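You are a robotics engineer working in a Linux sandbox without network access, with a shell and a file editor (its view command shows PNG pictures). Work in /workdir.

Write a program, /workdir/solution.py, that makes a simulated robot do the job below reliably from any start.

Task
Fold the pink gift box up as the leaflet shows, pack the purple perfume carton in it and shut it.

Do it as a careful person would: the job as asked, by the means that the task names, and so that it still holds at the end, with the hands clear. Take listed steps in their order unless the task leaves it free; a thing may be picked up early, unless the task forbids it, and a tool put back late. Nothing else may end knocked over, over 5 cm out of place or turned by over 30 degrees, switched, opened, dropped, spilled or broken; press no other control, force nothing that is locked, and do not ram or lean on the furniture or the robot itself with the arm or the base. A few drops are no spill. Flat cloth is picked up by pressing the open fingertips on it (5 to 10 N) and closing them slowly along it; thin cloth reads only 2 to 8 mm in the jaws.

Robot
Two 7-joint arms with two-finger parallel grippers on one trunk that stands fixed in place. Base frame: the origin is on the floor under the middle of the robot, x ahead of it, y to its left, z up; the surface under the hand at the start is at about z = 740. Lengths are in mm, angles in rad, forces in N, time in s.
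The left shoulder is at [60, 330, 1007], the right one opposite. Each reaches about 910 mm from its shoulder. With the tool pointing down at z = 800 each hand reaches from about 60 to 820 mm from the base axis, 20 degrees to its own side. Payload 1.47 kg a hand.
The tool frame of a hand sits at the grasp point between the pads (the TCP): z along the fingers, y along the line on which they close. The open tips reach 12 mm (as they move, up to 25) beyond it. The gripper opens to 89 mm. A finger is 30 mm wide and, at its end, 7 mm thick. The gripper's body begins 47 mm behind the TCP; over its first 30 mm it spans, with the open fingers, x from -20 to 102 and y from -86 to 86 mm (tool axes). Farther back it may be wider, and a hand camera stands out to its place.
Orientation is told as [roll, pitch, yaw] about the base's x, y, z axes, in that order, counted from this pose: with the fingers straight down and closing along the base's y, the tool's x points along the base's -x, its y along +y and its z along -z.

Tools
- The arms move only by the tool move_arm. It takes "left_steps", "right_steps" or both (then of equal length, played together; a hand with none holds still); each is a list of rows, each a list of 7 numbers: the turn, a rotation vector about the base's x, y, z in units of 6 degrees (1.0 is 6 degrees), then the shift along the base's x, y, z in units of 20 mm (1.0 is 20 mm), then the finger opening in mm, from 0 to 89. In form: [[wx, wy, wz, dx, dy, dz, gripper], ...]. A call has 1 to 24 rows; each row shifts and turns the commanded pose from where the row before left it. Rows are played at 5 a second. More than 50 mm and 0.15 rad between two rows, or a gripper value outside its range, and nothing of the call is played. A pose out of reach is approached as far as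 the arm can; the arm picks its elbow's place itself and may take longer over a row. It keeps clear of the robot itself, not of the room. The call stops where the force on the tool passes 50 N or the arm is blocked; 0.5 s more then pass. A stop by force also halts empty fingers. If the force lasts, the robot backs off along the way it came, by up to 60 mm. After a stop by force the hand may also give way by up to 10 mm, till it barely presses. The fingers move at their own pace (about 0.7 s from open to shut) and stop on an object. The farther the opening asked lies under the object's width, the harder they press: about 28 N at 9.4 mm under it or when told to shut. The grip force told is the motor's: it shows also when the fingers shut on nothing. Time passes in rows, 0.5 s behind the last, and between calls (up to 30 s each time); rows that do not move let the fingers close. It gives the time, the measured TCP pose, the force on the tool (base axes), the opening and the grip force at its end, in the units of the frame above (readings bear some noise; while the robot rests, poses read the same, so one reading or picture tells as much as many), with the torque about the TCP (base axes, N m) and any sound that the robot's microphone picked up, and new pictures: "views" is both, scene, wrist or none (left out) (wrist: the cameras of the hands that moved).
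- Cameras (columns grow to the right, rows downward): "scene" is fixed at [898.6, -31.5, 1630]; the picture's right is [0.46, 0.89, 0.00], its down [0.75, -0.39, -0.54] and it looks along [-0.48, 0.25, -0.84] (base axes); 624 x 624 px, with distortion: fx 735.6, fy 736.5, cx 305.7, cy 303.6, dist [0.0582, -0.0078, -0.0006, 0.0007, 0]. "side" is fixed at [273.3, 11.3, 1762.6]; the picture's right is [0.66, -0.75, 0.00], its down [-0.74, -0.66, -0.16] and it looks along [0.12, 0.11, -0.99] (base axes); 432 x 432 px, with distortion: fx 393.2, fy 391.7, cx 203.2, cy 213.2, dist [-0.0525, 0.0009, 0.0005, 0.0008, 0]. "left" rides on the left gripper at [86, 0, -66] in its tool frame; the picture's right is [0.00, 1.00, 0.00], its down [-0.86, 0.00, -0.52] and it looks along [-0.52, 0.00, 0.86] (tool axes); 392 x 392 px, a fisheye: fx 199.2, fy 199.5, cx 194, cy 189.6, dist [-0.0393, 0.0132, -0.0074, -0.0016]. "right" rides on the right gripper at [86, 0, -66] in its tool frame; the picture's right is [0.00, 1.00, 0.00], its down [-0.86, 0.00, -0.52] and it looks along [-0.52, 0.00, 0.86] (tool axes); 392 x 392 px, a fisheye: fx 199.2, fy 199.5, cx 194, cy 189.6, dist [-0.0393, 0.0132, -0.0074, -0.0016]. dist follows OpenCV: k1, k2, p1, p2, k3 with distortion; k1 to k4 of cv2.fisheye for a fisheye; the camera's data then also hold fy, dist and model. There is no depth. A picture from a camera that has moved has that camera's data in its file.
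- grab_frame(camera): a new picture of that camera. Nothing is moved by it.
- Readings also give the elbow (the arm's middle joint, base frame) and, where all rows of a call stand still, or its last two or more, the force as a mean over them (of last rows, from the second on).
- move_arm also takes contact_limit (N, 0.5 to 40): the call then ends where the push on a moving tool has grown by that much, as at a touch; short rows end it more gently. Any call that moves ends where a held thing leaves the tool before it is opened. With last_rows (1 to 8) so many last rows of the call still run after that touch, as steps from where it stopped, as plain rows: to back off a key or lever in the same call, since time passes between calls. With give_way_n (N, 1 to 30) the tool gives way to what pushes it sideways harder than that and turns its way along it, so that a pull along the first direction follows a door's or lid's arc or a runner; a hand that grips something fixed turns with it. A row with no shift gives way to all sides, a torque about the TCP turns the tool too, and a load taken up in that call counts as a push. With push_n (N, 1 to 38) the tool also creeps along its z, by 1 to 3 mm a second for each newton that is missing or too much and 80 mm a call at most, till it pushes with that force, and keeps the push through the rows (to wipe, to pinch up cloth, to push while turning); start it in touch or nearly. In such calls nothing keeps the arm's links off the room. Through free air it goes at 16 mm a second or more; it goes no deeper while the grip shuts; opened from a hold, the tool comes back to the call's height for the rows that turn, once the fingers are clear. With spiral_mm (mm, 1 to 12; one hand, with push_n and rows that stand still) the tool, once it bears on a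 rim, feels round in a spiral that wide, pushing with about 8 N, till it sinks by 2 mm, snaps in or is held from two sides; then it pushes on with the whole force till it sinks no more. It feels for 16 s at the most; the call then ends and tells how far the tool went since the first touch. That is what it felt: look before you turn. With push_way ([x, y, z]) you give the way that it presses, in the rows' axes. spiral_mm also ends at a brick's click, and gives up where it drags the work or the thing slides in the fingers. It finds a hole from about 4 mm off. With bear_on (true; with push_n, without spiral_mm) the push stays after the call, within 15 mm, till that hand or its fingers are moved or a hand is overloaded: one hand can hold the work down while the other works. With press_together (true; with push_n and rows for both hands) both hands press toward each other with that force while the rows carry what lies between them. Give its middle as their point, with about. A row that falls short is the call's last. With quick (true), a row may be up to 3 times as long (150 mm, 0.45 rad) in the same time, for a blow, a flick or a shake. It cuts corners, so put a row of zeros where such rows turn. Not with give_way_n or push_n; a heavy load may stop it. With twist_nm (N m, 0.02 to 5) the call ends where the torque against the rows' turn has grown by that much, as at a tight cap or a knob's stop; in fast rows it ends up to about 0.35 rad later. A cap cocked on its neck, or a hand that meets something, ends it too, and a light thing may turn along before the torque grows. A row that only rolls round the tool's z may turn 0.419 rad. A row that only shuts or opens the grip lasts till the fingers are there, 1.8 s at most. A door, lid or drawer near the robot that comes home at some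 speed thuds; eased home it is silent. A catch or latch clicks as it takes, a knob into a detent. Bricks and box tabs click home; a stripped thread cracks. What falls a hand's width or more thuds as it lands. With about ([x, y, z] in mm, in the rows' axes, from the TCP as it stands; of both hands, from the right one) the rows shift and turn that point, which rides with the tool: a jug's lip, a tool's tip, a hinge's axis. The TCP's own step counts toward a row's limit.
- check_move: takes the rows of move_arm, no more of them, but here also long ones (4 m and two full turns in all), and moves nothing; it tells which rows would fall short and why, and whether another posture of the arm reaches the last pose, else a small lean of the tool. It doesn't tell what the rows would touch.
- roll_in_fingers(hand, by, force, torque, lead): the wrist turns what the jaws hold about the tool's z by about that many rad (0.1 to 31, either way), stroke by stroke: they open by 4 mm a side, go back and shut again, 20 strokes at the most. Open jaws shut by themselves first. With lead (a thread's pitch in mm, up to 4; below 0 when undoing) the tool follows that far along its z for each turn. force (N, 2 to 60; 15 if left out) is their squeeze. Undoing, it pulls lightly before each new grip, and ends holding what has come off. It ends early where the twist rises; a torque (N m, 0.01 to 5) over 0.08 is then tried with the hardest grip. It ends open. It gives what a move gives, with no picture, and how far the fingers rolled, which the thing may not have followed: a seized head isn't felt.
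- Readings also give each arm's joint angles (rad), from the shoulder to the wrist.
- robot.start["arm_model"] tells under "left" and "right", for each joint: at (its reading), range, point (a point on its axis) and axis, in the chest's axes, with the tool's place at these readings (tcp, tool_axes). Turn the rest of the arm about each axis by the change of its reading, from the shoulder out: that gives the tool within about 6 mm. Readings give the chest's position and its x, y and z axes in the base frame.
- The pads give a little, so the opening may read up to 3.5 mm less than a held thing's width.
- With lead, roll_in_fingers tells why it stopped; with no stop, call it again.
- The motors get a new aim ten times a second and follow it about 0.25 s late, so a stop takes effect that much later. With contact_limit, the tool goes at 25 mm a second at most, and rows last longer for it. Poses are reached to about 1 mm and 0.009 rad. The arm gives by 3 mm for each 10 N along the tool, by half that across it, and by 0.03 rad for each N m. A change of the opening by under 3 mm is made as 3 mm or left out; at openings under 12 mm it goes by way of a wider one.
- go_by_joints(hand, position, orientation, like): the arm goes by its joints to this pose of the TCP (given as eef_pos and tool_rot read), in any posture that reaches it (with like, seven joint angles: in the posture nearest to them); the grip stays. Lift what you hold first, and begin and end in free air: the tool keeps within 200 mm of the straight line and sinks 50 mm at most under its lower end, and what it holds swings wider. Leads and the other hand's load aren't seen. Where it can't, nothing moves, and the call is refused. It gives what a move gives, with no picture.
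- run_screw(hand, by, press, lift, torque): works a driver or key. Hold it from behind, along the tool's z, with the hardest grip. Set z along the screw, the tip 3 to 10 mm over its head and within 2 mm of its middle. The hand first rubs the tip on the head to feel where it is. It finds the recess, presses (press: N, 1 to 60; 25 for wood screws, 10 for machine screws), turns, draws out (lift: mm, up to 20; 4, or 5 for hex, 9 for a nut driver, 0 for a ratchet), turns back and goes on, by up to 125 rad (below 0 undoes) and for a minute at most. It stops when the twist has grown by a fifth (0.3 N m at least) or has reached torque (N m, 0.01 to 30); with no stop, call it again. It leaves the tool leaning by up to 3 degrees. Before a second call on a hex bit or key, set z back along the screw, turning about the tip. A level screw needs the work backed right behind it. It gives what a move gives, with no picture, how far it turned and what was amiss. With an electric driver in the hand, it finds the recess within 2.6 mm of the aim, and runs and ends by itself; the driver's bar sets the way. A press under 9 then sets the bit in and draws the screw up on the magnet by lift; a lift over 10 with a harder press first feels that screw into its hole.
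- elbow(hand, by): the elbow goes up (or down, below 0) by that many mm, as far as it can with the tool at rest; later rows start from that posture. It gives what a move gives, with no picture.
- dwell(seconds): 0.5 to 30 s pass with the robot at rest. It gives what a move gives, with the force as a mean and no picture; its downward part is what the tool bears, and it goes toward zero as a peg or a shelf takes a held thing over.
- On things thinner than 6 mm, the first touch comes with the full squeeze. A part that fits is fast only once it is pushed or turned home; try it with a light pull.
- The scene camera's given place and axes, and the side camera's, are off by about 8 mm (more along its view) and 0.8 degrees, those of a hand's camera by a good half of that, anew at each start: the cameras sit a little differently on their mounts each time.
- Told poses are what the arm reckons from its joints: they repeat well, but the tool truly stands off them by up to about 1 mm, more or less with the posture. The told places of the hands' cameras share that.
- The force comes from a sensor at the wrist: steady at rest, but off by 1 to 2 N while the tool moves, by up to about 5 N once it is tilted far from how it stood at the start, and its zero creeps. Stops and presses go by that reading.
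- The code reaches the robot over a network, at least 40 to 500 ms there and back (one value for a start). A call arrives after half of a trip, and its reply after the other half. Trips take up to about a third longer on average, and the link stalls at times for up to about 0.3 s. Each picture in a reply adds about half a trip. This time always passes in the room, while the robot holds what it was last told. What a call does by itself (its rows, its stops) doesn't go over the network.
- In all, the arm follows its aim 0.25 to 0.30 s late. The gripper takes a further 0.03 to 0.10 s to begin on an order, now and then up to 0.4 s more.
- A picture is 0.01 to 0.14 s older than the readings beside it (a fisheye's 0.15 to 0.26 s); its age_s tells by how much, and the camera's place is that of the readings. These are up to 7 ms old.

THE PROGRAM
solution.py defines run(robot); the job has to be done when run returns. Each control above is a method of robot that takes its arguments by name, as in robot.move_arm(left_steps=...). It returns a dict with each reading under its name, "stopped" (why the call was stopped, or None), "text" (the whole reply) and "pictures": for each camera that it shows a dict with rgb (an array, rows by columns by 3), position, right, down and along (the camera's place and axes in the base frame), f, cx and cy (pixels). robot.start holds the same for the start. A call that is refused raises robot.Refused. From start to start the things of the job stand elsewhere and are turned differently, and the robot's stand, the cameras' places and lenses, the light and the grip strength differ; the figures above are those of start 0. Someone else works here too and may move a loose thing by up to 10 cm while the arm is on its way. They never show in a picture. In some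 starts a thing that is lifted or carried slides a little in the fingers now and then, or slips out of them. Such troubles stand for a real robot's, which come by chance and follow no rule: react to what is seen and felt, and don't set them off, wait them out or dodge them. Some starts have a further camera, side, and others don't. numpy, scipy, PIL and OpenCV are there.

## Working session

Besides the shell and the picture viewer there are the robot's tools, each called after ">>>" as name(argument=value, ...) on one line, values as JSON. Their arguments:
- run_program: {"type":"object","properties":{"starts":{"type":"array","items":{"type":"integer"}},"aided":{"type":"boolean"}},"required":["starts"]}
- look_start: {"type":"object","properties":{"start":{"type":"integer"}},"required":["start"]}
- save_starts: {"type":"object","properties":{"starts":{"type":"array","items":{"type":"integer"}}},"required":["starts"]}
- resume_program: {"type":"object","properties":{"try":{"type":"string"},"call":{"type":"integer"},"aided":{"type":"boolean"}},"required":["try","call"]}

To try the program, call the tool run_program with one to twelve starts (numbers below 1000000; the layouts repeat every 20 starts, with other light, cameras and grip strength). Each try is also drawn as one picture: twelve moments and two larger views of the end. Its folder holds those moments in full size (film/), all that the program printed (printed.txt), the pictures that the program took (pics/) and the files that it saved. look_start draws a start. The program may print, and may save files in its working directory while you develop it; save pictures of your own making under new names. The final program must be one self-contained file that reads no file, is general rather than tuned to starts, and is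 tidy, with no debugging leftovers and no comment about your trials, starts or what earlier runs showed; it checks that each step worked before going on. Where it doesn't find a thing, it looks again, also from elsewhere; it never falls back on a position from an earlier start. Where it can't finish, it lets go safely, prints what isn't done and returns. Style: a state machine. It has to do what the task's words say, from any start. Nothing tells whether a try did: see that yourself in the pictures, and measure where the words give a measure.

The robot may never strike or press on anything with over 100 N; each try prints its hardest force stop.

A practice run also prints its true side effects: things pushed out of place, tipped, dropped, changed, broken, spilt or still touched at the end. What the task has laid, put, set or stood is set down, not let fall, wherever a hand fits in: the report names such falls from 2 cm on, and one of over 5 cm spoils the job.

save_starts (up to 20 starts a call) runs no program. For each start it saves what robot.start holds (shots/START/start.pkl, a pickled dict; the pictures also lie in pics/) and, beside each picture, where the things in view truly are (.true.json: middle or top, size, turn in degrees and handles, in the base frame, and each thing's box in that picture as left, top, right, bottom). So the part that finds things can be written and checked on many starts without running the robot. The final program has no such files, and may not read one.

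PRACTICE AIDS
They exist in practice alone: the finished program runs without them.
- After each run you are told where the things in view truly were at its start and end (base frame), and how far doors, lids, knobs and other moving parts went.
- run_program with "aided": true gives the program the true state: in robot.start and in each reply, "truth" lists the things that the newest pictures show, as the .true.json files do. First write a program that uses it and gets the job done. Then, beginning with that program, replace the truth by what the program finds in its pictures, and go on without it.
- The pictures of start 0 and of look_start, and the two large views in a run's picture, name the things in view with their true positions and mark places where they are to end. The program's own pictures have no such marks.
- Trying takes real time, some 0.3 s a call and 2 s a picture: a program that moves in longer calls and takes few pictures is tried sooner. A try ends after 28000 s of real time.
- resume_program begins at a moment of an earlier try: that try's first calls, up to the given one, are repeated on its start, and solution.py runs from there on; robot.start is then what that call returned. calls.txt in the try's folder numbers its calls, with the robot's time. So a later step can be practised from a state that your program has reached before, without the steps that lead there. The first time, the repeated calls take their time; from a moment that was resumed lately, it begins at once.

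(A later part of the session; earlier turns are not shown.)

```bash
cd /workdir; sed -n 1,430p dev/s_job.py
```

```text
# ---------------------------------------------------------------------------------------------- poses at the box

WORK = Place(490, 140, -90)     # where both hands reach all sides of the box
LOOKOUTS = ((0, 0, 0), (-40, 40, 60), (30, -50, 60))     # shifts of the rest poses, for looking from elsewhere


def rest_pose(box, hand):
    """Clear of the box, with all of it in the hand camera's view."""
    stand = Place(WORK.x, np.clip(box.y, 20, 230), -90)
    return stand.pose((SIDE[hand] * 190, -45, 225), lean(x=SIDE[hand] * 15), X * SIDE[hand])


def pad_pose(box, point, outward, camera, opening=42, tilt=8):
    """Open fingers that lean outward, with the tip of the outer one's pad at point."""
    along = -Z * cos(tilt) - outward * sin(tilt)
    outer = np.sign(tool_axes(along, camera)[:, 1] @ outward)
    return box.pose(point, along, camera, opening, offset=(0, outer * opening / 2, 0), floor=-1.5)


def under_tuck(box, x, z):
    return box.pose((x, 228, z), lean(x=-50), -Y)


def behind_tuck(box, angle):
    """The left fingers behind the tuck flap, when back wall, lid and flap stand at this angle."""
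    y, z = 172 * vec(cos(angle), sin(angle)) + 17 * vec(sin(angle), -cos(angle))
    return box.pose((-62, HALF_WIDTH + y, HINGE + z), lean(x=-50), -Y)


def lid_corner(box, angle, opening=0, back=0):
    """The left fingers round the lid's far corner, when back wall and lid stand at this angle."""
    up = vec(0, cos(angle), sin(angle))
    along = X * cos(40) - up * sin(40)
    tip = vec(-62, HALF_WIDTH, HINGE) + up * 146 - along * back
    return box.pose(tip, along, -X * sin(40) - up * cos(40), opening)


def on_back_wall(box, angle, gap=0):
    normal = vec(0, sin(angle), -cos(angle))
    point = vec(30, 51 + 48 * cos(angle), HINGE + 48 * sin(angle))
    return box.touch(point, normal, lean(5, 12), X, CARD / 2 + gap)


def on_front_wall(box, angle):
    """The right fingers on the outside of the front wall; only what lies within the wall's height touches it."""
    tilt, radius = np.interp(angle, (30, 70), (52, 40)), np.interp(angle, (30, 70), (33, 42))
    up, inward = vec(-cos(angle), sin(angle)), vec(sin(angle), cos(angle))
    back = np.linspace(0, 40, 81)
    across = np.interp(back, (0, 7), (4.5, 10.5))
    outline = np.vstack([np.outer(-back, (sin(tilt), -cos(tilt))) + np.outer(s * across, (cos(tilt), sin(tilt)))
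                         for s in (-1, 1)])
    depth = (outline[outline @ up + radius <= WALL] @ inward).max()
    y, z = up * radius - inward * (CARD / 2 + depth)
    return box.pose((40, y - HALF_WIDTH, HINGE + z), lean(y=-tilt), X)


def on_ear(box, s, end, angle, gap=0, shift=(0, 0, 0)):
    """Shut fingers on the outside of an ear: s is its side, end is -1 at the front wall and 1 at the back."""
    up, inward = vec(0, end * cos(88), sin(88)), vec(0, -end * sin(88), cos(88))
    outward, normal = X * s * cos(angle) + inward * sin(angle), X * s * sin(angle) - inward * cos(angle)
    if end < 0:
        along = lean(s * np.interp(angle, (-60, -20, 30, 90), (25, 42, 42, 35)),
                     np.interp(angle, (-60, 0, 60, 150), (-14, -8, -6, 2)))
    else:
        along = lean(s * np.interp(angle, (-60, -20, 30, 80, 130), (38, 45, 50, 50, 35)),
                     np.interp(angle, (-60, 0, 50, 90, 150), (20, 10, 0, -10, -17)))
    point = vec(s * 90, end * HALF_WIDTH, HINGE) + up * 16 + outward * 33 + vec(*shift)
    return box.touch(point, normal, along, -Y, CARD / 2 + gap)


def scoop_pose(box, s, x, z, slope, opening):
    """Fingers that point inward and down by slope, with the lower one's tip at (x, z) on side s."""
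    along, normal = vec(-s * cos(slope), 0, -sin(slope)), vec(-s * sin(slope), 0, cos(slope))
    tip = vec(s * x, -18, z) + normal * opening / 2 - along * 3.9
    return box.pose(tip, along * cos(15) + Y * sin(15), Y, opening)


def round_inner_wall(box, s, wall, slope, opening=8, radius=24, below=4):
    """Fingers loosely round an inner wall that stands at slope, while its outer wall stands at wall."""
    x = HALF_LENGTH + 59 * cos(wall) + radius * cos(slope) + below * sin(slope)
    z = HINGE + 59 * sin(wall) + radius * sin(slope) - below * cos(slope)
    return scoop_pose(box, s, x, z, slope, opening)


def fork_pose(box, s, x, z, opening=0, tilt=0):
    """Fingers astride a side wall, with the inner one's pad at (x, z) on side s."""
    tip = vec(s * x, 0, z) + vec(s * cos(tilt), 0, -sin(tilt)) * opening / 2
    return box.pose(tip, lean(x=s * tilt), -Y, opening)


def on_wing(box, s, angle, lid, gap=0, shift=(0, 0, 0)):
    """Shut fingers on the outside of a lid wing; lid counts from upright toward shut."""
    up, inward = vec(0, -sin(lid), cos(lid)), vec(0, -cos(lid), -sin(lid))
    outward, normal = X * s * cos(angle) + inward * sin(angle), X * s * sin(angle) - inward * cos(angle)
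    along = lean(s * np.interp(angle, (90, 180), (60, 52)), np.interp(angle, (0, 60, 120, 180), (20, 0, -28, -42)))
    point = vec(s * 82, HALF_WIDTH, HINGE + WALL) + up * 48 + outward * 31 + vec(*shift)
    return box.touch(point, normal, along, X * s, CARD / 2 + gap)


def on_lid(lid, short_of_edge, off=CARD / 2):
    """(y, z) of a point on the outside of the lid."""
    radius = LID - short_of_edge
    return vec(HALF_WIDTH - radius * sin(lid) + off * cos(lid), HINGE + WALL + radius * cos(lid) + off * sin(lid))


def on_tuck(lid, tuck, radius, off=CARD / 2):
    """(y, z) of a point on the outside of the tuck flap."""
    angle = lid + tuck
    return on_lid(lid, 0, 0) + radius * vec(-sin(angle), cos(angle)) + off * vec(cos(angle), sin(angle))


def round_tuck(box, lid, tuck, opening=0, radius=12):
    angle = lid + tuck
    return box.pose((-25, *on_tuck(lid, tuck, radius, 0)), vec(0, sin(angle), -cos(angle)), -X, opening)


def rear_finger(box, point, pitch, opening):
    """The left hand over the lid, with the tip of its rear finger at point (y, z)."""
    middle = point - opening / 2 * vec(cos(pitch), sin(pitch))
    along = vec(0, sin(pitch), -cos(pitch)) * cos(6) + X * sin(6)
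    return box.pose((15, *middle), along, -X, opening, offset=(15, 0, 0))


def astride_edge(box, lid, tuck, further):
    """The rear finger on the lid and the front one on the tuck flap, both set further back by so much."""
    rear = on_lid(lid, 38)
    span = rear - on_tuck(lid, tuck, 27)
    return rear_finger(box, rear + vec(further, 0), np.degrees(np.arctan2(span[1], span[0])), np.linalg.norm(span))


def before_front_wall(box, shift=(0, 0, 0)):
    return box.touch(vec(42, -56, 42) + vec(*shift), -Y, lean(55, -8), -Y)


def behind_back_wall(box, shift=(0, 0, 0)):
    return box.touch(vec(18, 53.5, 40) + vec(*shift), Y, lean(45, 10), Y)


def over_carton(place, height, opening):
    """The fingers on either long side of a carton at this place."""
    return place.pose((0, 0, height), -Z, X, opening)


# Where and how a finger holds the base down: spot, the fingers' direction, the camera's side, force.
Hold = namedtuple("Hold", "spot along camera force")
HOLD_BACK_WALL = Hold((25, 76), lean(-20, 20), X, 32)
HOLD_BASE = Hold((10, -5), lean(30, -35), X, 25)
HOLD_FROM_LEFT = Hold((-26, 24), lean(-25, -6), -Y, 24)


def hold_pose(box, hold, height, shift=(0, 0, 0)):
    return box.pose(vec(*hold.spot, 0) + vec(*shift), hold.along, hold.camera, floor=height)


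# ---------------------------------------------------------------------------------------------- the job

class Job:
    """The state machine. Each state first checks its own goal against what was last seen.

    If the goal is met, it names the next state. If not, it acts and names none: the hands then go to rest,
    look at the box, and the same state is entered again.
    """

    TRIES = 4

    def __init__(self, robot):
        self.rig = Rig(robot)
        self.eyes = Eyes(robot, self.rig)
        self.box = self.carton = None
        self.folds = dict.fromkeys(FLAPS, 0.0)
        self.before = {}            # flaps that may have moved since both hands last looked, with their angles then
        self.locked = set()
        self.calibrated = False
        self.states = {
            "find the things": self.find_things,
            "clear the carton away": self.clear_carton,
            "turn the blank": self.turn_blank,
            "crease the back wall": self.crease_back,
            "raise the lid": self.raise_lid,
            "move to the work place": self.move_blank,
            "fold the back wall": self.fold_back_wall,
            "fold the front wall": self.fold_front_wall,
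            "fold the right ears": lambda: self.fold_ears("right", "fold the left ears"),
            "fold the left ears": lambda: self.fold_ears("left", "fold the left side"),
            "fold the left side": lambda: self.fold_side("left", "fold the right side"),
            "fold the right side": lambda: self.fold_side("right", "fold the right wing"),
            "fold the right wing": lambda: self.fold_wing("right", "fold the left wing"),
            "fold the left wing": lambda: self.fold_wing("left", "fold the tuck flap"),
            "fold the tuck flap": self.fold_tuck,
            "pack the carton": self.pack_carton,
            "shut the lid": self.shut_lid,
        }

    def run(self, state="find the things"):
        tries = Counter()
        while state != "done":
            try:
                following = self.states[state]()
            except Setback as setback:
                print(f"{state}: {setback}")
                self.free_hands()
                following = None
            if following:
                state = following
                continue
            tries[state] += 1
            if tries[state] > self.TRIES or not self.take_stock():
                left = list(self.states)
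                print("Not done: " + ", ".join(left[left.index(state):]) + ".")
                return
        print("Done: the box is folded up, packed and shut.")

    # ------------------------------------------------------------------------------------------ looking

    def expect(self, folds):
        """Notes flaps that are about to be moved, with the angles at which they should come to rest."""
        self.before = {**{name: self.folds[name] for name in folds}, **self.before}
        self.folds.update(folds)

    def look(self, hands=HANDS, leeway=5.0):
        """Brings the box's place and folds up to date from the cameras of hands that are at rest."""
        seen = self.eyes.fit_box(self.eyes.views(hands), self.box, self.folds, self.before, leeway)
        if seen is None:
            raise Setback("the box is not to be made out")
        self.box, self.folds = seen

    def confirm(self, hand, mm=7.0):
        """One hand looks at the folds, and whether the box is still where the other took it to be."""
        planned = self.box
        self.look([hand], leeway=mm / 14)
        if not self.box.near(planned, mm, 5):
            raise Setback("the box has moved")
        self.box = planned

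    def take_stock(self):
        """Rests both hands and looks at the box, if need be from elsewhere; returns whether it was seen."""
        if self.box is None:
            return True
        for shift in LOOKOUTS:
            try:
                for hand in HANDS:
                    self.rest(hand, shift)
                self.look()
                self.before = {}
                return True
            except Setback as setback:
                print(f"looking at the box: {setback}")
                self.free_hands()
        return False

    def seek_carton(self, hands=HANDS):
        """Finds the carton from where the hands are, or else from above the table's right half."""
        self.carton = self.eyes.find_carton(self.eyes.views(hands))
        for x, y in ((470, -190), (400, -260), (540, -80)):
            if self.carton is not None:
                return
            self.rig.travel("right", over_carton(Place(x, y, 90), 190, 78))
            self.carton = self.eyes.find_carton(self.eyes.views(["right"]))
        if self.carton is None:
            raise Setback("the carton is not to be seen")

    # ------------------------------------------------------------------------------------------ hands

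    def by(self, hand, shift, opening=None):
        """The commanded pose, shifted along the box's axes."""
        return self.rig.shifted(hand, self.box.axes @ vec(*shift), opening)

    def rest(self, hand, shift=(0, 0, 0)):
        pose = rest_pose(self.box or WORK, hand)
        self.rig.travel(hand, pose._replace(position=pose.position + vec(*shift)), roll_last=True)

    def withdraw(self, hand, up=12, back=130):
        """Lifts the fingers off and draws them back along their own direction."""
        rig = self.rig
        rig.move(hand, [rig.shifted(hand, Z * up), rig.shifted(hand, Z * up - rig.aim[hand].axes[:, 2] * back)])

    def free_hands(self):
        """Lets go of everything and lifts the hands clear, after a step that went wrong."""
        rig = self.rig
        for hand in sorted(HANDS, key=lambda hand: -rig.tip(hand)[2]):
            try:
                if rig.width[hand] > 1.5:
                    rig.move(hand, rig.shifted(hand, opening=min(89, round(rig.width[hand]) + 28)), settle=3)
                if rig.tip(hand)[2] < TABLE + 180:
                    self.withdraw(hand, back=90)
                    rig.move(hand, rig.shifted(hand, Z * max(0.0, TABLE + 170 - rig.tip(hand)[2])))
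            except Setback as setback:
                print(f"freeing the {hand} hand: {setback}")

    def hold(self, hand, hold):
        """Sets a finger on the card and keeps pressing on it, then checks where the box is."""
        rig, box = self.rig, self.box
        rig.travel(hand, hold_pose(box, hold, 0, -hold.along * 130))
        rig.move(hand, hold_pose(box, hold, 0, -hold.along * 45 + Z * 25))
        way = [hold_pose(box, hold, 30), hold_pose(box, hold, CARD + 3)]
        if rig.move(hand, way, mm=10, contact_limit=12) and rig.tip(hand)[2] > TABLE + 22:
            raise Setback("the finger met something above the base")
        rig.press_down(hand, hold.force, bear_on=True)
        self.folds["base"] = 0.0
        self.confirm(OTHER[hand])

    def pinch(self, hand, pose):
        self.rig.move(hand, pose, settle=4)
        if not 1.8 < self.rig.width[hand] < 5.5:
            raise Setback(f"the {hand} fingers hold {self.rig.width[hand]:.1f} mm instead of one layer of card")

    def pinch_lid(self):
        """Takes the lid by its corner with the left hand; returns the angle at which the back wall stood."""
        box, angle = self.box, self.folds["back"]
        self.rig.travel("left", lid_corner(box, angle, 60, back=70))
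        self.rig.move("left", lid_corner(box, angle, 60, back=4), mm=20, settle=1)
        self.pinch("left", lid_corner(box, angle))
        self.confirm("right", 16)
        return angle

    def swing_lid(self, start, end, **options):
        count = 1 + int(abs(end - start) / 6)
        self.rig.move("left", [lid_corner(self.box, angle) for angle in steps(start, end, count)], settle=1, **options)

    def release_lid(self, angle):
        self.rig.move("left", lid_corner(self.box, angle, 50, back=2), settle=3)
        self.rig.move("left", lid_corner(self.box, angle, 50, back=75))

    def clamp(self, hand):
        """Holds the box by its front wall, then checks where it is."""
        s = SIDE[hand]
        along = lean(x=s * 15)

        def pose(back, opening):
            return self.box.pose(vec(s * 28, -HALF_WIDTH, 32) - along * back, along, X * s, opening)

        self.rig.travel(hand, pose(110, 30))
        self.rig.move(hand, pose(40, 30))
        if self.rig.move(hand, pose(0, 30), mm=10, contact_limit=8):
            raise Setback("the fingers met something above the front wall")
        self.pinch(hand, pose(0, 0))
        self.confirm(OTHER[hand])

    def unclamp(self, hand):
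        self.rig.move(hand, self.rig.shifted(hand, opening=30), settle=2)
        self.withdraw(hand, up=0, back=110)

    def peel(self, hand, edge, outward, camera, radius, first_push, strokes):
        """Lifts a flat edge by friction: a pad presses against it and follows its arc. Returns the angle reached."""
        rig, box = self.rig, self.box

        def pose(height):
            return pad_pose(box, vec(*edge, height) + outward * 7, outward, camera)

        def spoke(angle):
            return box.axes @ (outward * cos(angle) + Z * sin(angle))

        rig.travel(hand, pose(70))
        rig.move(hand, pose(8), settle=2)
        free = rig.force[hand]
        rig.move(hand, pose(-0.3), mm=4, settle=2, loaded=True)
        rig.push(hand, first_push, -spoke(0), rows=16)
        reached = 0
        for angle, rows, force in strokes:
            way = [rig.shifted(hand, radius * (spoke(a) - spoke(reached))) for a in steps(reached, angle, rows)]
            rig.move(hand, way, push_n=force, push_way=[float(v) for v in -spoke((reached + angle) / 2)])
            if np.linalg.norm(rig.force[hand] - free) < 2:
                break
            reached = angle
        return reached

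    def pick_carton(self):
        """Takes the carton by its long sides and lifts it just off the table; returns the place it had."""
        rig = self.rig

        def grasp_place():
            return Place(self.carton.x, self.carton.y, nearest(self.carton.yaw, 60, 180))

        for _ in range(3):
            place = grasp_place()
            rig.travel("right", over_carton(place, 130, 78))
            self.seek_carton(["right"])
            if grasp_place().near(place, 25, 25) and np.linalg.norm(rig.tip("right")[:2] - place.origin[:2]) < 10:
                break
        else:
            raise Setback("the carton is not where it was seen")
        place = grasp_place()
        rig.move("right", over_carton(place, 48, 78), mm=25)
        if rig.move("right", over_carton(place, GRIP_HEIGHT, 78), mm=10, contact_limit=6):
            raise Setback("the fingers came down on the carton")
        closing = over_carton(place, GRIP_HEIGHT, 50)
        rig.move("right", closing._replace(opening=60.0))
        rig.move("right", closing._replace(opening=GRIP), settle=3)
        if abs(rig.width["right"] - CARTON[1]) > 2.5:
            raise Setback(f"the fingers hold {rig.width['right']:.0f} mm instead of the carton")
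        self.carry_carton([over_carton(place, GRIP_HEIGHT + 10, GRIP)], mm=5)
        return place

    def carry_carton(self, way, mm=25):
        """Carries the carton along a way. If the arm is stopped with it, it is set down there."""
        try:
            self.rig.move("right", way, mm=mm, settle=1, carrying=True)
        except Setback:
            if self.rig.width["right"] > GRIP + 1.5:
                self.set_carton_down()
            raise
        if self.rig.width["right"] < GRIP + 1.5:
            raise Setback("the carton has slipped out")

    def set_carton_down(self):
        rig = self.rig
        drop = rig.tip("right")[2] - TABLE - GRIP_HEIGHT + 4
        rig.move("right", rig.shifted("right", -Z * drop), mm=3, contact_limit=4)
        rig.move("right", rig.shifted("right", opening=60), settle=2)

    # ------------------------------------------------------------------------------------------ states

    def find_things(self):
        """Finds the blank, then learns from several views of it how the hand cameras really sit."""
        rig, eyes = self.rig, self.eyes
        if self.calibrated:
            return "clear the carton away"
        for shift in LOOKOUTS:
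            for hand in HANDS:
                self.rest(hand, shift)
            views = eyes.views()
            self.box = eyes.find_blank(views, WORK)
            if self.box is not None:
                break
        else:
            raise Setback("the blank is not to be seen")
        middle = self.box.world((0, 50, 0))
        for hand in HANDS:
```

```bash
cd /workdir; sed -n 431,860p dev/s_job.py
```

```text
            s, shoulder = SIDE[hand], rig.arms[hand].shoulder
            out = (middle - shoulder) * vec(1, 1, 0)
            stand = Place(*(shoulder + out * min(1.0, 600 / np.linalg.norm(out)))[:2], -90)
            aside = Place(500, np.clip(stand.y + s * 330, -230, 520), -90)
            rig.travel(OTHER[hand], aside.pose((0, 0, 220), -Z, Y), roll_last=True)
            for camera, height in ((-Y, 180), (-s * X, 110), (Y, 180), (s * X, 110)):
                rig.travel(hand, stand.pose((0, 0, height), -Z, camera), roll_last=True)
                views += eyes.views([hand])
            rig.move(hand, rig.shifted(hand, Z * 90))
            self.rest(hand)
        box = eyes.calibrate(views, self.box)
        if box is None:
            raise Setback("the views of the blank do not agree")
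        self.box, self.calibrated = box, True

    def clear_carton(self):
        """Sets the carton aside where it lies in the way of the right hand's work."""
        self.seek_carton()
        carton = self.carton
        spread = (CARTON[0] * abs(sin(carton.yaw)) + CARTON[1] * abs(cos(carton.yaw))) / 2
        if carton.y + spread < WORK.y - 330:
            return "turn the blank"
        blank_side = self.box.world([(204.6, -50, 0), (204.6, 50, 0), (126.7, 190, 0), (82, 258, 0)])[:, 1].min()
        place = self.pick_carton()
        aside = Place(min(place.x, WORK.x), min(WORK.y - 345, blank_side - 15) - spread, place.yaw)
        self.carry_carton([over_carton(aside, GRIP_HEIGHT + 10, GRIP)])
        self.set_carton_down()
        self.withdraw("right", up=0)

    def workable(self, box):
        """Whether the arms reach all that the first folds need, with the blank at this place."""
        left = (hold_pose(box, HOLD_BACK_WALL, 6), under_tuck(box, -160, 120), under_tuck(box, -105, 6),
                behind_tuck(box, 40), behind_tuck(box, 118), lid_corner(box, 48, 60, back=20))
        right = (pad_pose(box, (30, -114, 0), -Y, X), hold_pose(box, HOLD_BASE, 6))
        cramped = np.linalg.norm((box.origin - self.rig.arms["right"].shoulder)[:2]) < 440
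        return (-125 < nearest(box.yaw, -90) < -30 and not cramped and all(map(self.rig.arms["left"].reaches, left))
                and all(map(self.rig.arms["right"].reaches, right)))

    def turn_blank(self):
        """Slides and turns the flat blank under two fingertips until both arms can work on it."""
        rig, box = self.rig, self.box
        if self.folds["back"] > 6 or self.workable(box):
            return "crease the back wall"
        yaw = nearest(box.yaw, -90)
        goal_yaw = np.clip(yaw, -85, -68)
        outline = vec((204.6, 50, 0), (204.6, -50, 0), (82, 258, 0), (-82, 258, 0), (-204.6, 50, 0))
        growth = (outline @ turn(Z, goal_yaw)[0]).max() - (outline @ box.axes[0]).max()
        goal_x = max(box.x - max(growth, 0) - 30, WORK.x - 90)
        shift = 1.2 * vec(goal_x - box.x, np.clip(WORK.y - box.y, -40, 40), 0)
        spin = np.clip(2 * (goal_yaw - yaw), -100, 100)          # the card follows about half of the hand's turn
        azimuth = nearest(yaw + 90 + spin / 2, -100, 180) - spin / 2

        def pose(part, height, sway=0):
            at = box.origin + shift * part + Y * sway
            return Place(at[0], at[1], azimuth + spin * part).pose((0, 0, height), -Z, X, 89, floor=-10)

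        rig.travel("left", pose(0, 90))
        rig.move("left", pose(0, 7), settle=1)
        rig.push("left", 12, -Z, rows=6)
        legs = max(1, int(np.ceil(abs(spin) / 9)))
        for first in range(1, legs + 1, 4):                      # swaying keeps the card sliding, so it turns easily
            height = rig.tip("left")[2] - TABLE
            way = [pose(leg / legs, height, 0 if leg == legs else -20 * (-1) ** leg)
                   for leg in range(first, min(first + 4, legs + 1))]
            rig.move("left", way, mm=8, push_n=12)
        self.withdraw("left", back=90)
        self.box = Place(box.x + shift[0] / 1.2, box.y + shift[1] / 1.2, yaw + 0.45 * spin)

    def crease_back(self):
        """Holds the back wall down and lifts the front edge, which sets a slight fold between them."""
        if self.folds["back"] > 6:
            return "raise the lid"
        self.hold("left", HOLD_BACK_WALL)
        self.expect({"back": 11, "base": 0})
        self.peel("right", (30, -HALF_WIDTH - WALL), -Y, X, 2 * HALF_WIDTH + WALL, 13,
                  ((1.5, 4, 10), (15, 5, 10), (30, 5, 10), (44, 5, 10)))
        height = self.rig.tip("right")[2] - TABLE
        self.rig.move("right", self.by("right", (0, -60, -0.4 * height)), mm=10)
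        self.rig.move("right", self.by("right", (0, -20, 80)))
        self.withdraw("left")

    def raise_lid(self):
        """Holds the base, slips a finger under the tuck flap and swings lid and back wall up and over."""
        rig = self.rig
        if self.folds["back"] > 35:
            return "move to the work place"
        if self.folds["back"] < 5:
            return "crease the back wall"
        self.hold("right", HOLD_BASE)
        box = self.box
        self.expect({"back": 51, "base": 0})
        rig.travel("left", under_tuck(box, -160, 120))
        rig.move("left", under_tuck(box, -112, 15), settle=1)
        rig.move("left", [under_tuck(box, -105, 6), under_tuck(box, -72, 6), behind_tuck(box, 13)], mm=10)
        rig.move("left", [behind_tuck(box, angle) for angle in steps(13, 118, 18)], settle=2)
        rig.move("left", [behind_tuck(box, angle) for angle in steps(118, 40, 8)])
        rig.move("left", self.by("left", (-90, 0, 30)))
        self.withdraw("right")

    def move_blank(self):
        """Takes the blank by its lid to the place where both hands reach all of it."""
        start = self.box
        if start.near(WORK, 15, 5):
            return "fold the back wall"
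        angle = self.pinch_lid()
        steep, rest = max(angle, 72), max(angle, 62)
        self.expect({"back": rest})
        self.swing_lid(angle, steep)
        yaw = nearest(start.yaw, WORK.yaw)
        stations = [(start.x, start.y, yaw), *steps((start.x, start.y, yaw), (start.x, WORK.y, WORK.yaw), 6),
                    (WORK.x, WORK.y, WORK.yaw)]
        way = [lid_corner(Place(*station, lift=4), steep) for station in stations]
        self.box = WORK
        self.rig.move("left", way + [lid_corner(WORK, steep)], mm=12, rad=0.06, carrying=True)
        if angle < 58:                                           # the lid has to stand steeper to stay within reach
            self.swing_lid(steep, 130, loaded=True)
            steep = 130
        self.swing_lid(steep, rest)
        self.release_lid(rest)

    def fold_back_wall(self):
        """Folds the back wall nearly flat onto the base, so that it springs back to upright."""
        rig = self.rig
        if self.folds["back"] > 80:
            return "fold the front wall"
        if not self.box.near(WORK, 30, 10):
            return "move to the work place"
        box = self.box
        angle = self.pinch_lid()
        self.expect({"back": 90, "left back ear": -30, "right back ear": -30})
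        self.swing_lid(angle, 140, loaded=True)
        rig.travel("right", box.pose((50, 50, 130), lean(5, 12), X))
        rig.move("right", on_back_wall(box, 137, gap=10))
        rig.move("right", [on_back_wall(box, angle) for angle in (137, 142, 146)], loaded=True)
        self.swing_lid(140, 152, loaded=True)
        rig.move("right", [on_back_wall(box, angle) for angle in (150, 154, 158)], settle=1, loaded=True)
        rig.press_down("right", 28, slant=0.2, rows=16, drift=box.axes @ vec(0, -7, 0))
        rig.move("right", [self.by("right", (0, 15, 45)), self.by("right", (60, 50, 140))], mm=15)
        rig.move("right", box.pose((260, 0, 220), -Z, X))
        self.swing_lid(152, 90)
        self.release_lid(90)

    def fold_front_wall(self):
        """Tips the box back to get a finger under the front wall, then folds that wall nearly flat."""
        rig = self.rig
        if self.folds["front"] > 72:
            return "fold the right ears"
        if not self.box.near(WORK, 35, 12):
            return "move to the work place"
        box = self.box

        def at_front_edge(y, z):
            return box.pose((40, y, z), lean(y=-52), X)

        if self.folds["front"] < 20:
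            angle = self.pinch_lid()
            rig.travel("right", at_front_edge(-150, 40))
            self.swing_lid(angle, angle - 30)
            rig.move("right", at_front_edge(-125, 9), settle=1)
            rig.move("right", at_front_edge(-83, 6.5), mm=10)
            self.swing_lid(angle - 30, angle - 12)
            self.release_lid(angle - 12)
            rig.move("left", self.by("left", (-30, -100, 20), opening=0))
            self.box = Place(*box.world((0, 8, 0))[:2], box.yaw)
            self.expect({"front": 20, "base": 2})
            self.rest("left")
            self.look(["left"])
            if self.folds["front"] + 3 * self.folds["base"] < 10:
                raise Setback("the finger is not under the front wall")
        box = self.box
        rig.travel("left", hold_pose(box, HOLD_FROM_LEFT, 0, (-44, -39, 150)))
        rig.move("left", hold_pose(box, HOLD_FROM_LEFT, 0, (0, -14, 38)), settle=1)
        rig.move("left", hold_pose(box, HOLD_FROM_LEFT, CARD + 1), mm=4, settle=1)
        rig.press_down("left", HOLD_FROM_LEFT.force, bear_on=True)
        if rig.tip("right")[2] > TABLE + 50:
            rig.travel("right", at_front_edge(-150, 40))
            rig.move("right", at_front_edge(-125, 9))
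        self.expect({"front": 92, "base": 0, "left front ear": -40, "right front ear": -40})
        rig.move("right", [on_front_wall(box, angle) for angle in steps(35, 156, 20)], settle=1, loaded=True)
        rig.press_down("right", 28, slant=0.2, rows=16, drift=box.axes @ vec(0, 6, 0))
        way = [on_front_wall(box, angle) for angle in steps(156, 70, 5)]
        rig.move("right", way + [box.pose((60, -150, 100), lean(y=-40), X)])
        self.withdraw("left")

    def fold_ears(self, hand, following):
        """Sweeps each ear in until it lies against its wall, from where it springs back to square."""
        rig, s = self.rig, SIDE[hand]
        ears = [(end, name) for end, name in ((1, f"{hand} back ear"), (-1, f"{hand} front ear"))
                if self.folds[name] < 65]
        if not ears:
            return following
        self.hold(OTHER[hand], Hold((-s * 12, -3), lean(x=-s * 15), -Y, 22))
        box = self.box
        for end, name in ears:
            first = -60 if self.folds[name] < 20 else -10
            self.expect({name: 85})
            rig.travel(hand, on_ear(box, s, end, first, 10, (s * 110, end * 10, 70)))
            rig.move(hand, [on_ear(box, s, end, first, 10, (s * 10, end * 15, 50)), on_ear(box, s, end, first, 10)],
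                     mm=25)
            rig.move(hand, [on_ear(box, s, end, angle) for angle in steps(first, 168, 17)], settle=2)
            way = [on_ear(box, s, end, angle) for angle in (140, 120, 100, 80)]
            rig.move(hand, way + [on_ear(box, s, end, 80, 0, (s * 60, 0, 55))])
        self.withdraw(OTHER[hand])

    def fold_side(self, hand, following):
        """Raises a side wall, and rolls its inner wall over the ears until the tabs sit in their slots."""
        s = SIDE[hand]
        wall, top, inner = (f"{hand} {part}" for part in ("wall", "top", "inner"))
        if hand in self.locked and self.folds[wall] > 80 and self.folds[top] + self.folds[inner] > 150:
            return following
        self.hold(OTHER[hand], Hold((-s * 42, -3), lean(x=-s * 22), -s * X, 22))
        if self.folds[wall] < 25:
            if not self.locked:
                self.seat_ears(hand)
            for _ in range(3):
                if self.folds[inner] > 14:
                    break
                self.expect({inner: 25})
                self.peel(hand, (s * 204.6, 0), X * s, Y, 55, 7, ((6, 4, 7), (20, 4, 8), (40, 5, 9), (60, 5, 9)))
                self.rig.move(hand, [self.by(hand, (s * 20, 0, 2)), self.by(hand, (s * 50, 0, -2))], mm=12)
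                self.rig.move(hand, self.by(hand, (0, 0, 70)))
                self.rest(hand)
                self.confirm(hand)
            if self.folds[inner] <= 14:
                raise Setback("the inner wall's edge does not come up")
            self.expect({wall: 40, inner: 24})
            self.raise_side(hand)
            self.rest(hand)
            self.confirm(hand)
            if self.folds[wall] < 25:
                raise Setback("the side wall has not stayed up")
        self.expect({wall: 90, top: 93, inner: 87})
        self.roll_in(hand)

    def seat_ears(self, hand):
        """Presses both ears down and draws them together, which brings the long walls upright."""
        rig, s = self.rig, SIDE[hand]

        def pose(height, opening):
            return self.box.pose((s * 92, 0, height), lean(x=s * 10), X * s, opening)

        rig.travel(hand, pose(110, 80))
        rig.move(hand, pose(64, 80), settle=1)
        rig.move(hand, pose(51, 80), mm=4, settle=2, loaded=True)
        rig.move(hand, [pose(*step) for step in np.linspace((51, 76), (47.5, 52), 7)], settle=2, loaded=True)
        rig.move(hand, [pose(70, 52), pose(120, 52)], mm=15)

    def raise_side(self, hand):
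        """Scoops up the inner wall and leads it in a loose grip, so that the outer wall folds at its foot."""
        rig, box, s = self.rig, self.box, SIDE[hand]
        rig.travel(hand, scoop_pose(box, s, 260, 110, 50, 42))
        rig.move(hand, scoop_pose(box, s, 222, 25, 50, 42), settle=2)
        rig.move(hand, [scoop_pose(box, s, x, 6, 50, 42) for x in (212, 188)], mm=8)
        rig.move(hand, round_inner_wall(box, s, 10, 52, 42, below=1.5), mm=6)
        rig.move(hand, [round_inner_wall(box, s, 10, 52, opening, below=min(4, 1.5 + (42 - opening) / 12))
                        for opening in (34, 26, 18, 12, 8)], settle=2)
        rig.move(hand, [round_inner_wall(box, s, wall, np.interp(wall, (10, 50, 96), (52, 70, 88)),
                                         radius=np.interp(wall, (10, 96), (24, 29)))
                        for wall in steps(10, 96, 17)], settle=2, loaded=True)
        rig.move(hand, [round_inner_wall(box, s, wall, slope, radius=30) for wall, slope in steps((96, 88), (50, 76), 6)])
        rig.move(hand, round_inner_wall(box, s, 50, 76, 30, radius=30, below=15), settle=2)
        rig.move(hand, [round_inner_wall(box, s, 50, 76, 30, radius=75, below=15), scoop_pose(box, s, 250, 130, 90, 30)])

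    def roll_in(self, hand):
        rig, s = self.rig, SIDE[hand]

        def fork(*pose):
            return fork_pose(self.box, s, *pose)

        # Shut fingers push the wall upright and wipe over it, close to the crease, so that its top folds first.
        rig.travel(hand, fork(240, 130))
        rig.move(hand, [fork(185, 100, 0, 8), fork(175, 55, 0, 10)], settle=1)
        rig.move(hand, [fork(152, 55, 0, 10), fork(128, 66, 0, 8), fork(108, 70, 0, 4)], mm=8)
        wipe = ((95, 70.6), (89, 67.7), (85.5, 64.4), (79, 61.6), (72, 57.8), (71, 53.7), (71, 48.7), (71.7, 43))
        rig.move(hand, [fork(x, z) for x, z in wipe], mm=2.5, settle=1, loaded=True)
        rig.move(hand, [fork(72, 52), fork(76, 64)], mm=5, settle=1)

        # The outer finger keeps the wall upright, while the inner one takes the inner wall down.
        rig.move(hand, [fork(77, 64, opening) for opening in (15, 30, 45, 60)], settle=2)
        rig.move(hand, fork(77, 64, 60, 25), settle=1)
        stations = ((77, 64, 60, 25), (62, 63, 37, 25), (56, 42, 41, 10), (56, 25, 41, 0), (64, 13, 32, 0))
        for start, end in zip(stations, stations[1:]):
            rig.move(hand, [fork(*step) for step in steps(start, end, 6)], settle=2, loaded=True)

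        # With the box free to settle between the fingers, a pinch low down brings the tabs over their slots.
        self.withdraw(OTHER[hand])
        self.rest(OTHER[hand])
        clicks = rig.clicks
        for opening in (24, 15, 0):
            rig.move(hand, fork(min(96 - opening, 89.75 - opening / 2), 10, opening), settle=4, loaded=True)
        if rig.width[hand] > 10.8:
            rig.move(hand, [fork(89.75 - opening / 2 - opening / 8, 12, opening) for opening in (30, 50, 70)], settle=3)
            raise Setback("the inner wall does not go home")
        rig.move(hand, fork(74.75, 10, 30), settle=3)
        rig.move(hand, fork(74.75, 75, 30))

        # A press on the wall's top drives the tabs in.
        rig.move(hand, fork(88, 75), settle=2)
        rig.move(hand, fork(88, 62), settle=1)
        for force in (10, 20, 28):
            rig.press_down(hand, force, slant=0.25)
        if rig.clicks > clicks or self.box.local(rig.tip(hand))[2] < 57.5:
            self.locked.add(hand)
        self.withdraw(hand, back=80)

    def fold_wing(self, hand, following):
        """Sweeps a lid wing in until it lies against the lid, from where it springs back to square."""
        rig, s, name = self.rig, SIDE[hand], f"{hand} wing"
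        if self.folds[name] > 78:
            return following
        self.clamp(OTHER[hand])
        box, lid = self.box, self.lid_angle()
        self.expect({name: 95, "lid": self.folds["lid"]})
        rig.travel(hand, on_wing(box, s, 0, lid, 10, (s * 110, 0, 50)))
        rig.move(hand, [on_wing(box, s, 0, lid, 10, (s * 45, 0, 0)), on_wing(box, s, 0, lid, 10)], mm=25)
        stations = ((0, lid), (30, lid), (90, lid), (150, lid - 5), (180, lid - 12), (180, min(lid - 22, -26)))
        way = [on_wing(box, s, *step) for a, b in zip(stations, stations[1:]) for step in steps(a, b, 6)]
        rig.move(hand, way, settle=2, loaded=True)
        eased = (lid + stations[-1][1]) / 2
        way = [on_wing(box, s, angle, eased) for angle in (160, 140, 120, 100, 80, 60)]
        rig.move(hand, [on_wing(box, s, 180, eased - 5), *way, on_wing(box, s, 60, eased, 50)])
        rig.move(hand, self.by(hand, (s * 60, -30, 60)))
        self.unclamp(OTHER[hand])

    def lid_angle(self):
        """The lid's angle from upright toward shut."""
        return self.folds["back"] - 90 + self.folds["lid"]

    def fold_tuck(self):
        """Pinches the tuck flap and folds it; the lid is bent back with it, which opens the way for the carton."""
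        rig = self.rig
        if self.folds["tuck"] > 30 and self.lid_angle() < -15:
            return "pack the carton"
        self.clamp("right")
        box, lid, tuck = self.box, self.lid_angle(), self.folds["tuck"]
        self.expect({"lid": -29, "tuck": 46})
        rig.travel("left", round_tuck(box, lid, tuck, 60, radius=75))
        rig.move("left", round_tuck(box, lid, tuck, 60, radius=16), mm=20, settle=1)
        self.pinch("left", round_tuck(box, lid, tuck))
        stations = ((lid, tuck), (-35, max(tuck, 35)), (-60, 70), (-60, 92))
        way = [round_tuck(box, *step) for a, b in zip(stations, stations[1:]) for step in steps(a, b, 7)]
        rig.move("left", way, settle=2, loaded=True)
        rig.move("left", [round_tuck(box, *step) for step in steps(stations[-1], (-29, 46), 7)], settle=1)
        rig.move("left", round_tuck(box, -29, 46, 40, radius=15), settle=3)
        rig.move("left", round_tuck(box, -29, 46, 40, radius=80))
        self.unclamp("right")

    def packed(self):
        x, y, _ = self.box.local(self.carton.origin)
        return abs(x) < 24 and abs(y) < 24 and abs(nearest(self.carton.yaw - self.box.yaw, 0, 180)) < 20

    def pack_carton(self):
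        """Carries the carton low over the table, lifts it over the side wall and sets it down on the base."""
        self.seek_carton()
        if self.packed():
            return "shut the lid"
        self.pick_carton()
        box = self.box

        def pose(x, y, height):
            return box.pose((x, y, height), -Z, -X, GRIP)

        self.carry_carton([pose(215, -30, GRIP_HEIGHT + 10)])
        self.confirm_or_set_down()
        self.carry_carton([pose(185, -30, 88), pose(0, -25, 88), pose(0, -6, 84)])
        self.carry_carton([pose(0, -6, 32)], mm=10)
        self.set_carton_down()
        self.rig.move("right", [self.by("right", (0, 0, 50)), self.by("right", (0, -30, 130))])

    def confirm_or_set_down(self):
        try:
            self.confirm("left")
        except Setback:
            self.set_carton_down()
            raise

    def shut_lid(self):
        """Brings the lid down with the tuck flap held bent, so that the flap goes in behind the front wall."""
        rig, box, lid = self.rig, self.box, self.lid_angle()
        if lid > 84:
            return "done"
        self.expect({"lid": 90, "tuck": 88})

        def pushing(angle, pitch, opening):
            return rear_finger(box, on_lid(angle, np.interp(angle, (-20, 10, 40), (5, 22, 38))), pitch, opening)

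        def push_lid(start, end):
            rig.move("left", [pushing(angle, np.interp(angle, (20, 57), (-8, -17)), 89)
                              for angle in steps(start, end, 1 + int((end - start) / 5))], settle=1)

        # While the lid stands steeply, a push on it would slide the box; the right fingers stop that.
        steep = lid < 25
        if steep:
            rig.travel("right", before_front_wall(box, (130, -25, 70)))
            rig.move("right", before_front_wall(box, (0, -14, 0)), mm=25)
            rig.move("right", before_front_wall(box), mm=4, settle=1)
        behind = on_lid(min(lid, 30), 5, off=18)
        rig.travel("left", rear_finger(box, behind + vec(0, 70), -8, 89))
        rig.move("left", rear_finger(box, behind, -8, 89), mm=20, settle=1)
        push_lid(min(lid, 30), 38)
        if steep:
            rig.move("right", [before_front_wall(box, (0, -14, 0)), before_front_wall(box, (150, -14, 110))])
        push_lid(38, 66)

        # The right fingers back the box up, while the left ones close over the lid's edge and bend the flap in.
        rig.travel("right", behind_back_wall(box, (130, 20, 70)))
        rig.move("right", behind_back_wall(box, (0, 14, 0)), mm=25)
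        rig.move("right", behind_back_wall(box), mm=4, settle=1)
        rig.move("left", [pushing(66, -17, opening) for opening in (80, 71, 61)], settle=2)
        for start, end in (((66, 40, 0), (58, 75, 2)), ((58, 75, 2), (54, 114, 4)), ((54, 114, 4), (73, 112, 4))):
            rig.move("left", [astride_edge(box, *step) for step in steps(start, end, 7)], settle=2, loaded=True)

        # The flap is behind the front wall now; the rear finger alone presses the lid home.
        rig.move("left", [pushing(72, *step) for step in steps((24, 43), (15, 70), 5)], settle=2, loaded=True)
        way = [pushing(*step, 70) for step in steps((72, 15), (86, 8), 5)]
        rig.move("left", way + [pushing(angle, 8, 70) for angle in (88, 90, 92, 93.5)], settle=2, loaded=True)
        rig.move("right", [behind_back_wall(box, (0, 14, 0)), behind_back_wall(box, (130, 20, 70))])
        self.rest("right")
        rig.move("left", [pushing(angle, 8, 70) for angle in steps(92, 50, 11)])
        rig.move("left", self.by("left", (-30, 0, 70)))


def run(robot):
    Job(robot).run()
```

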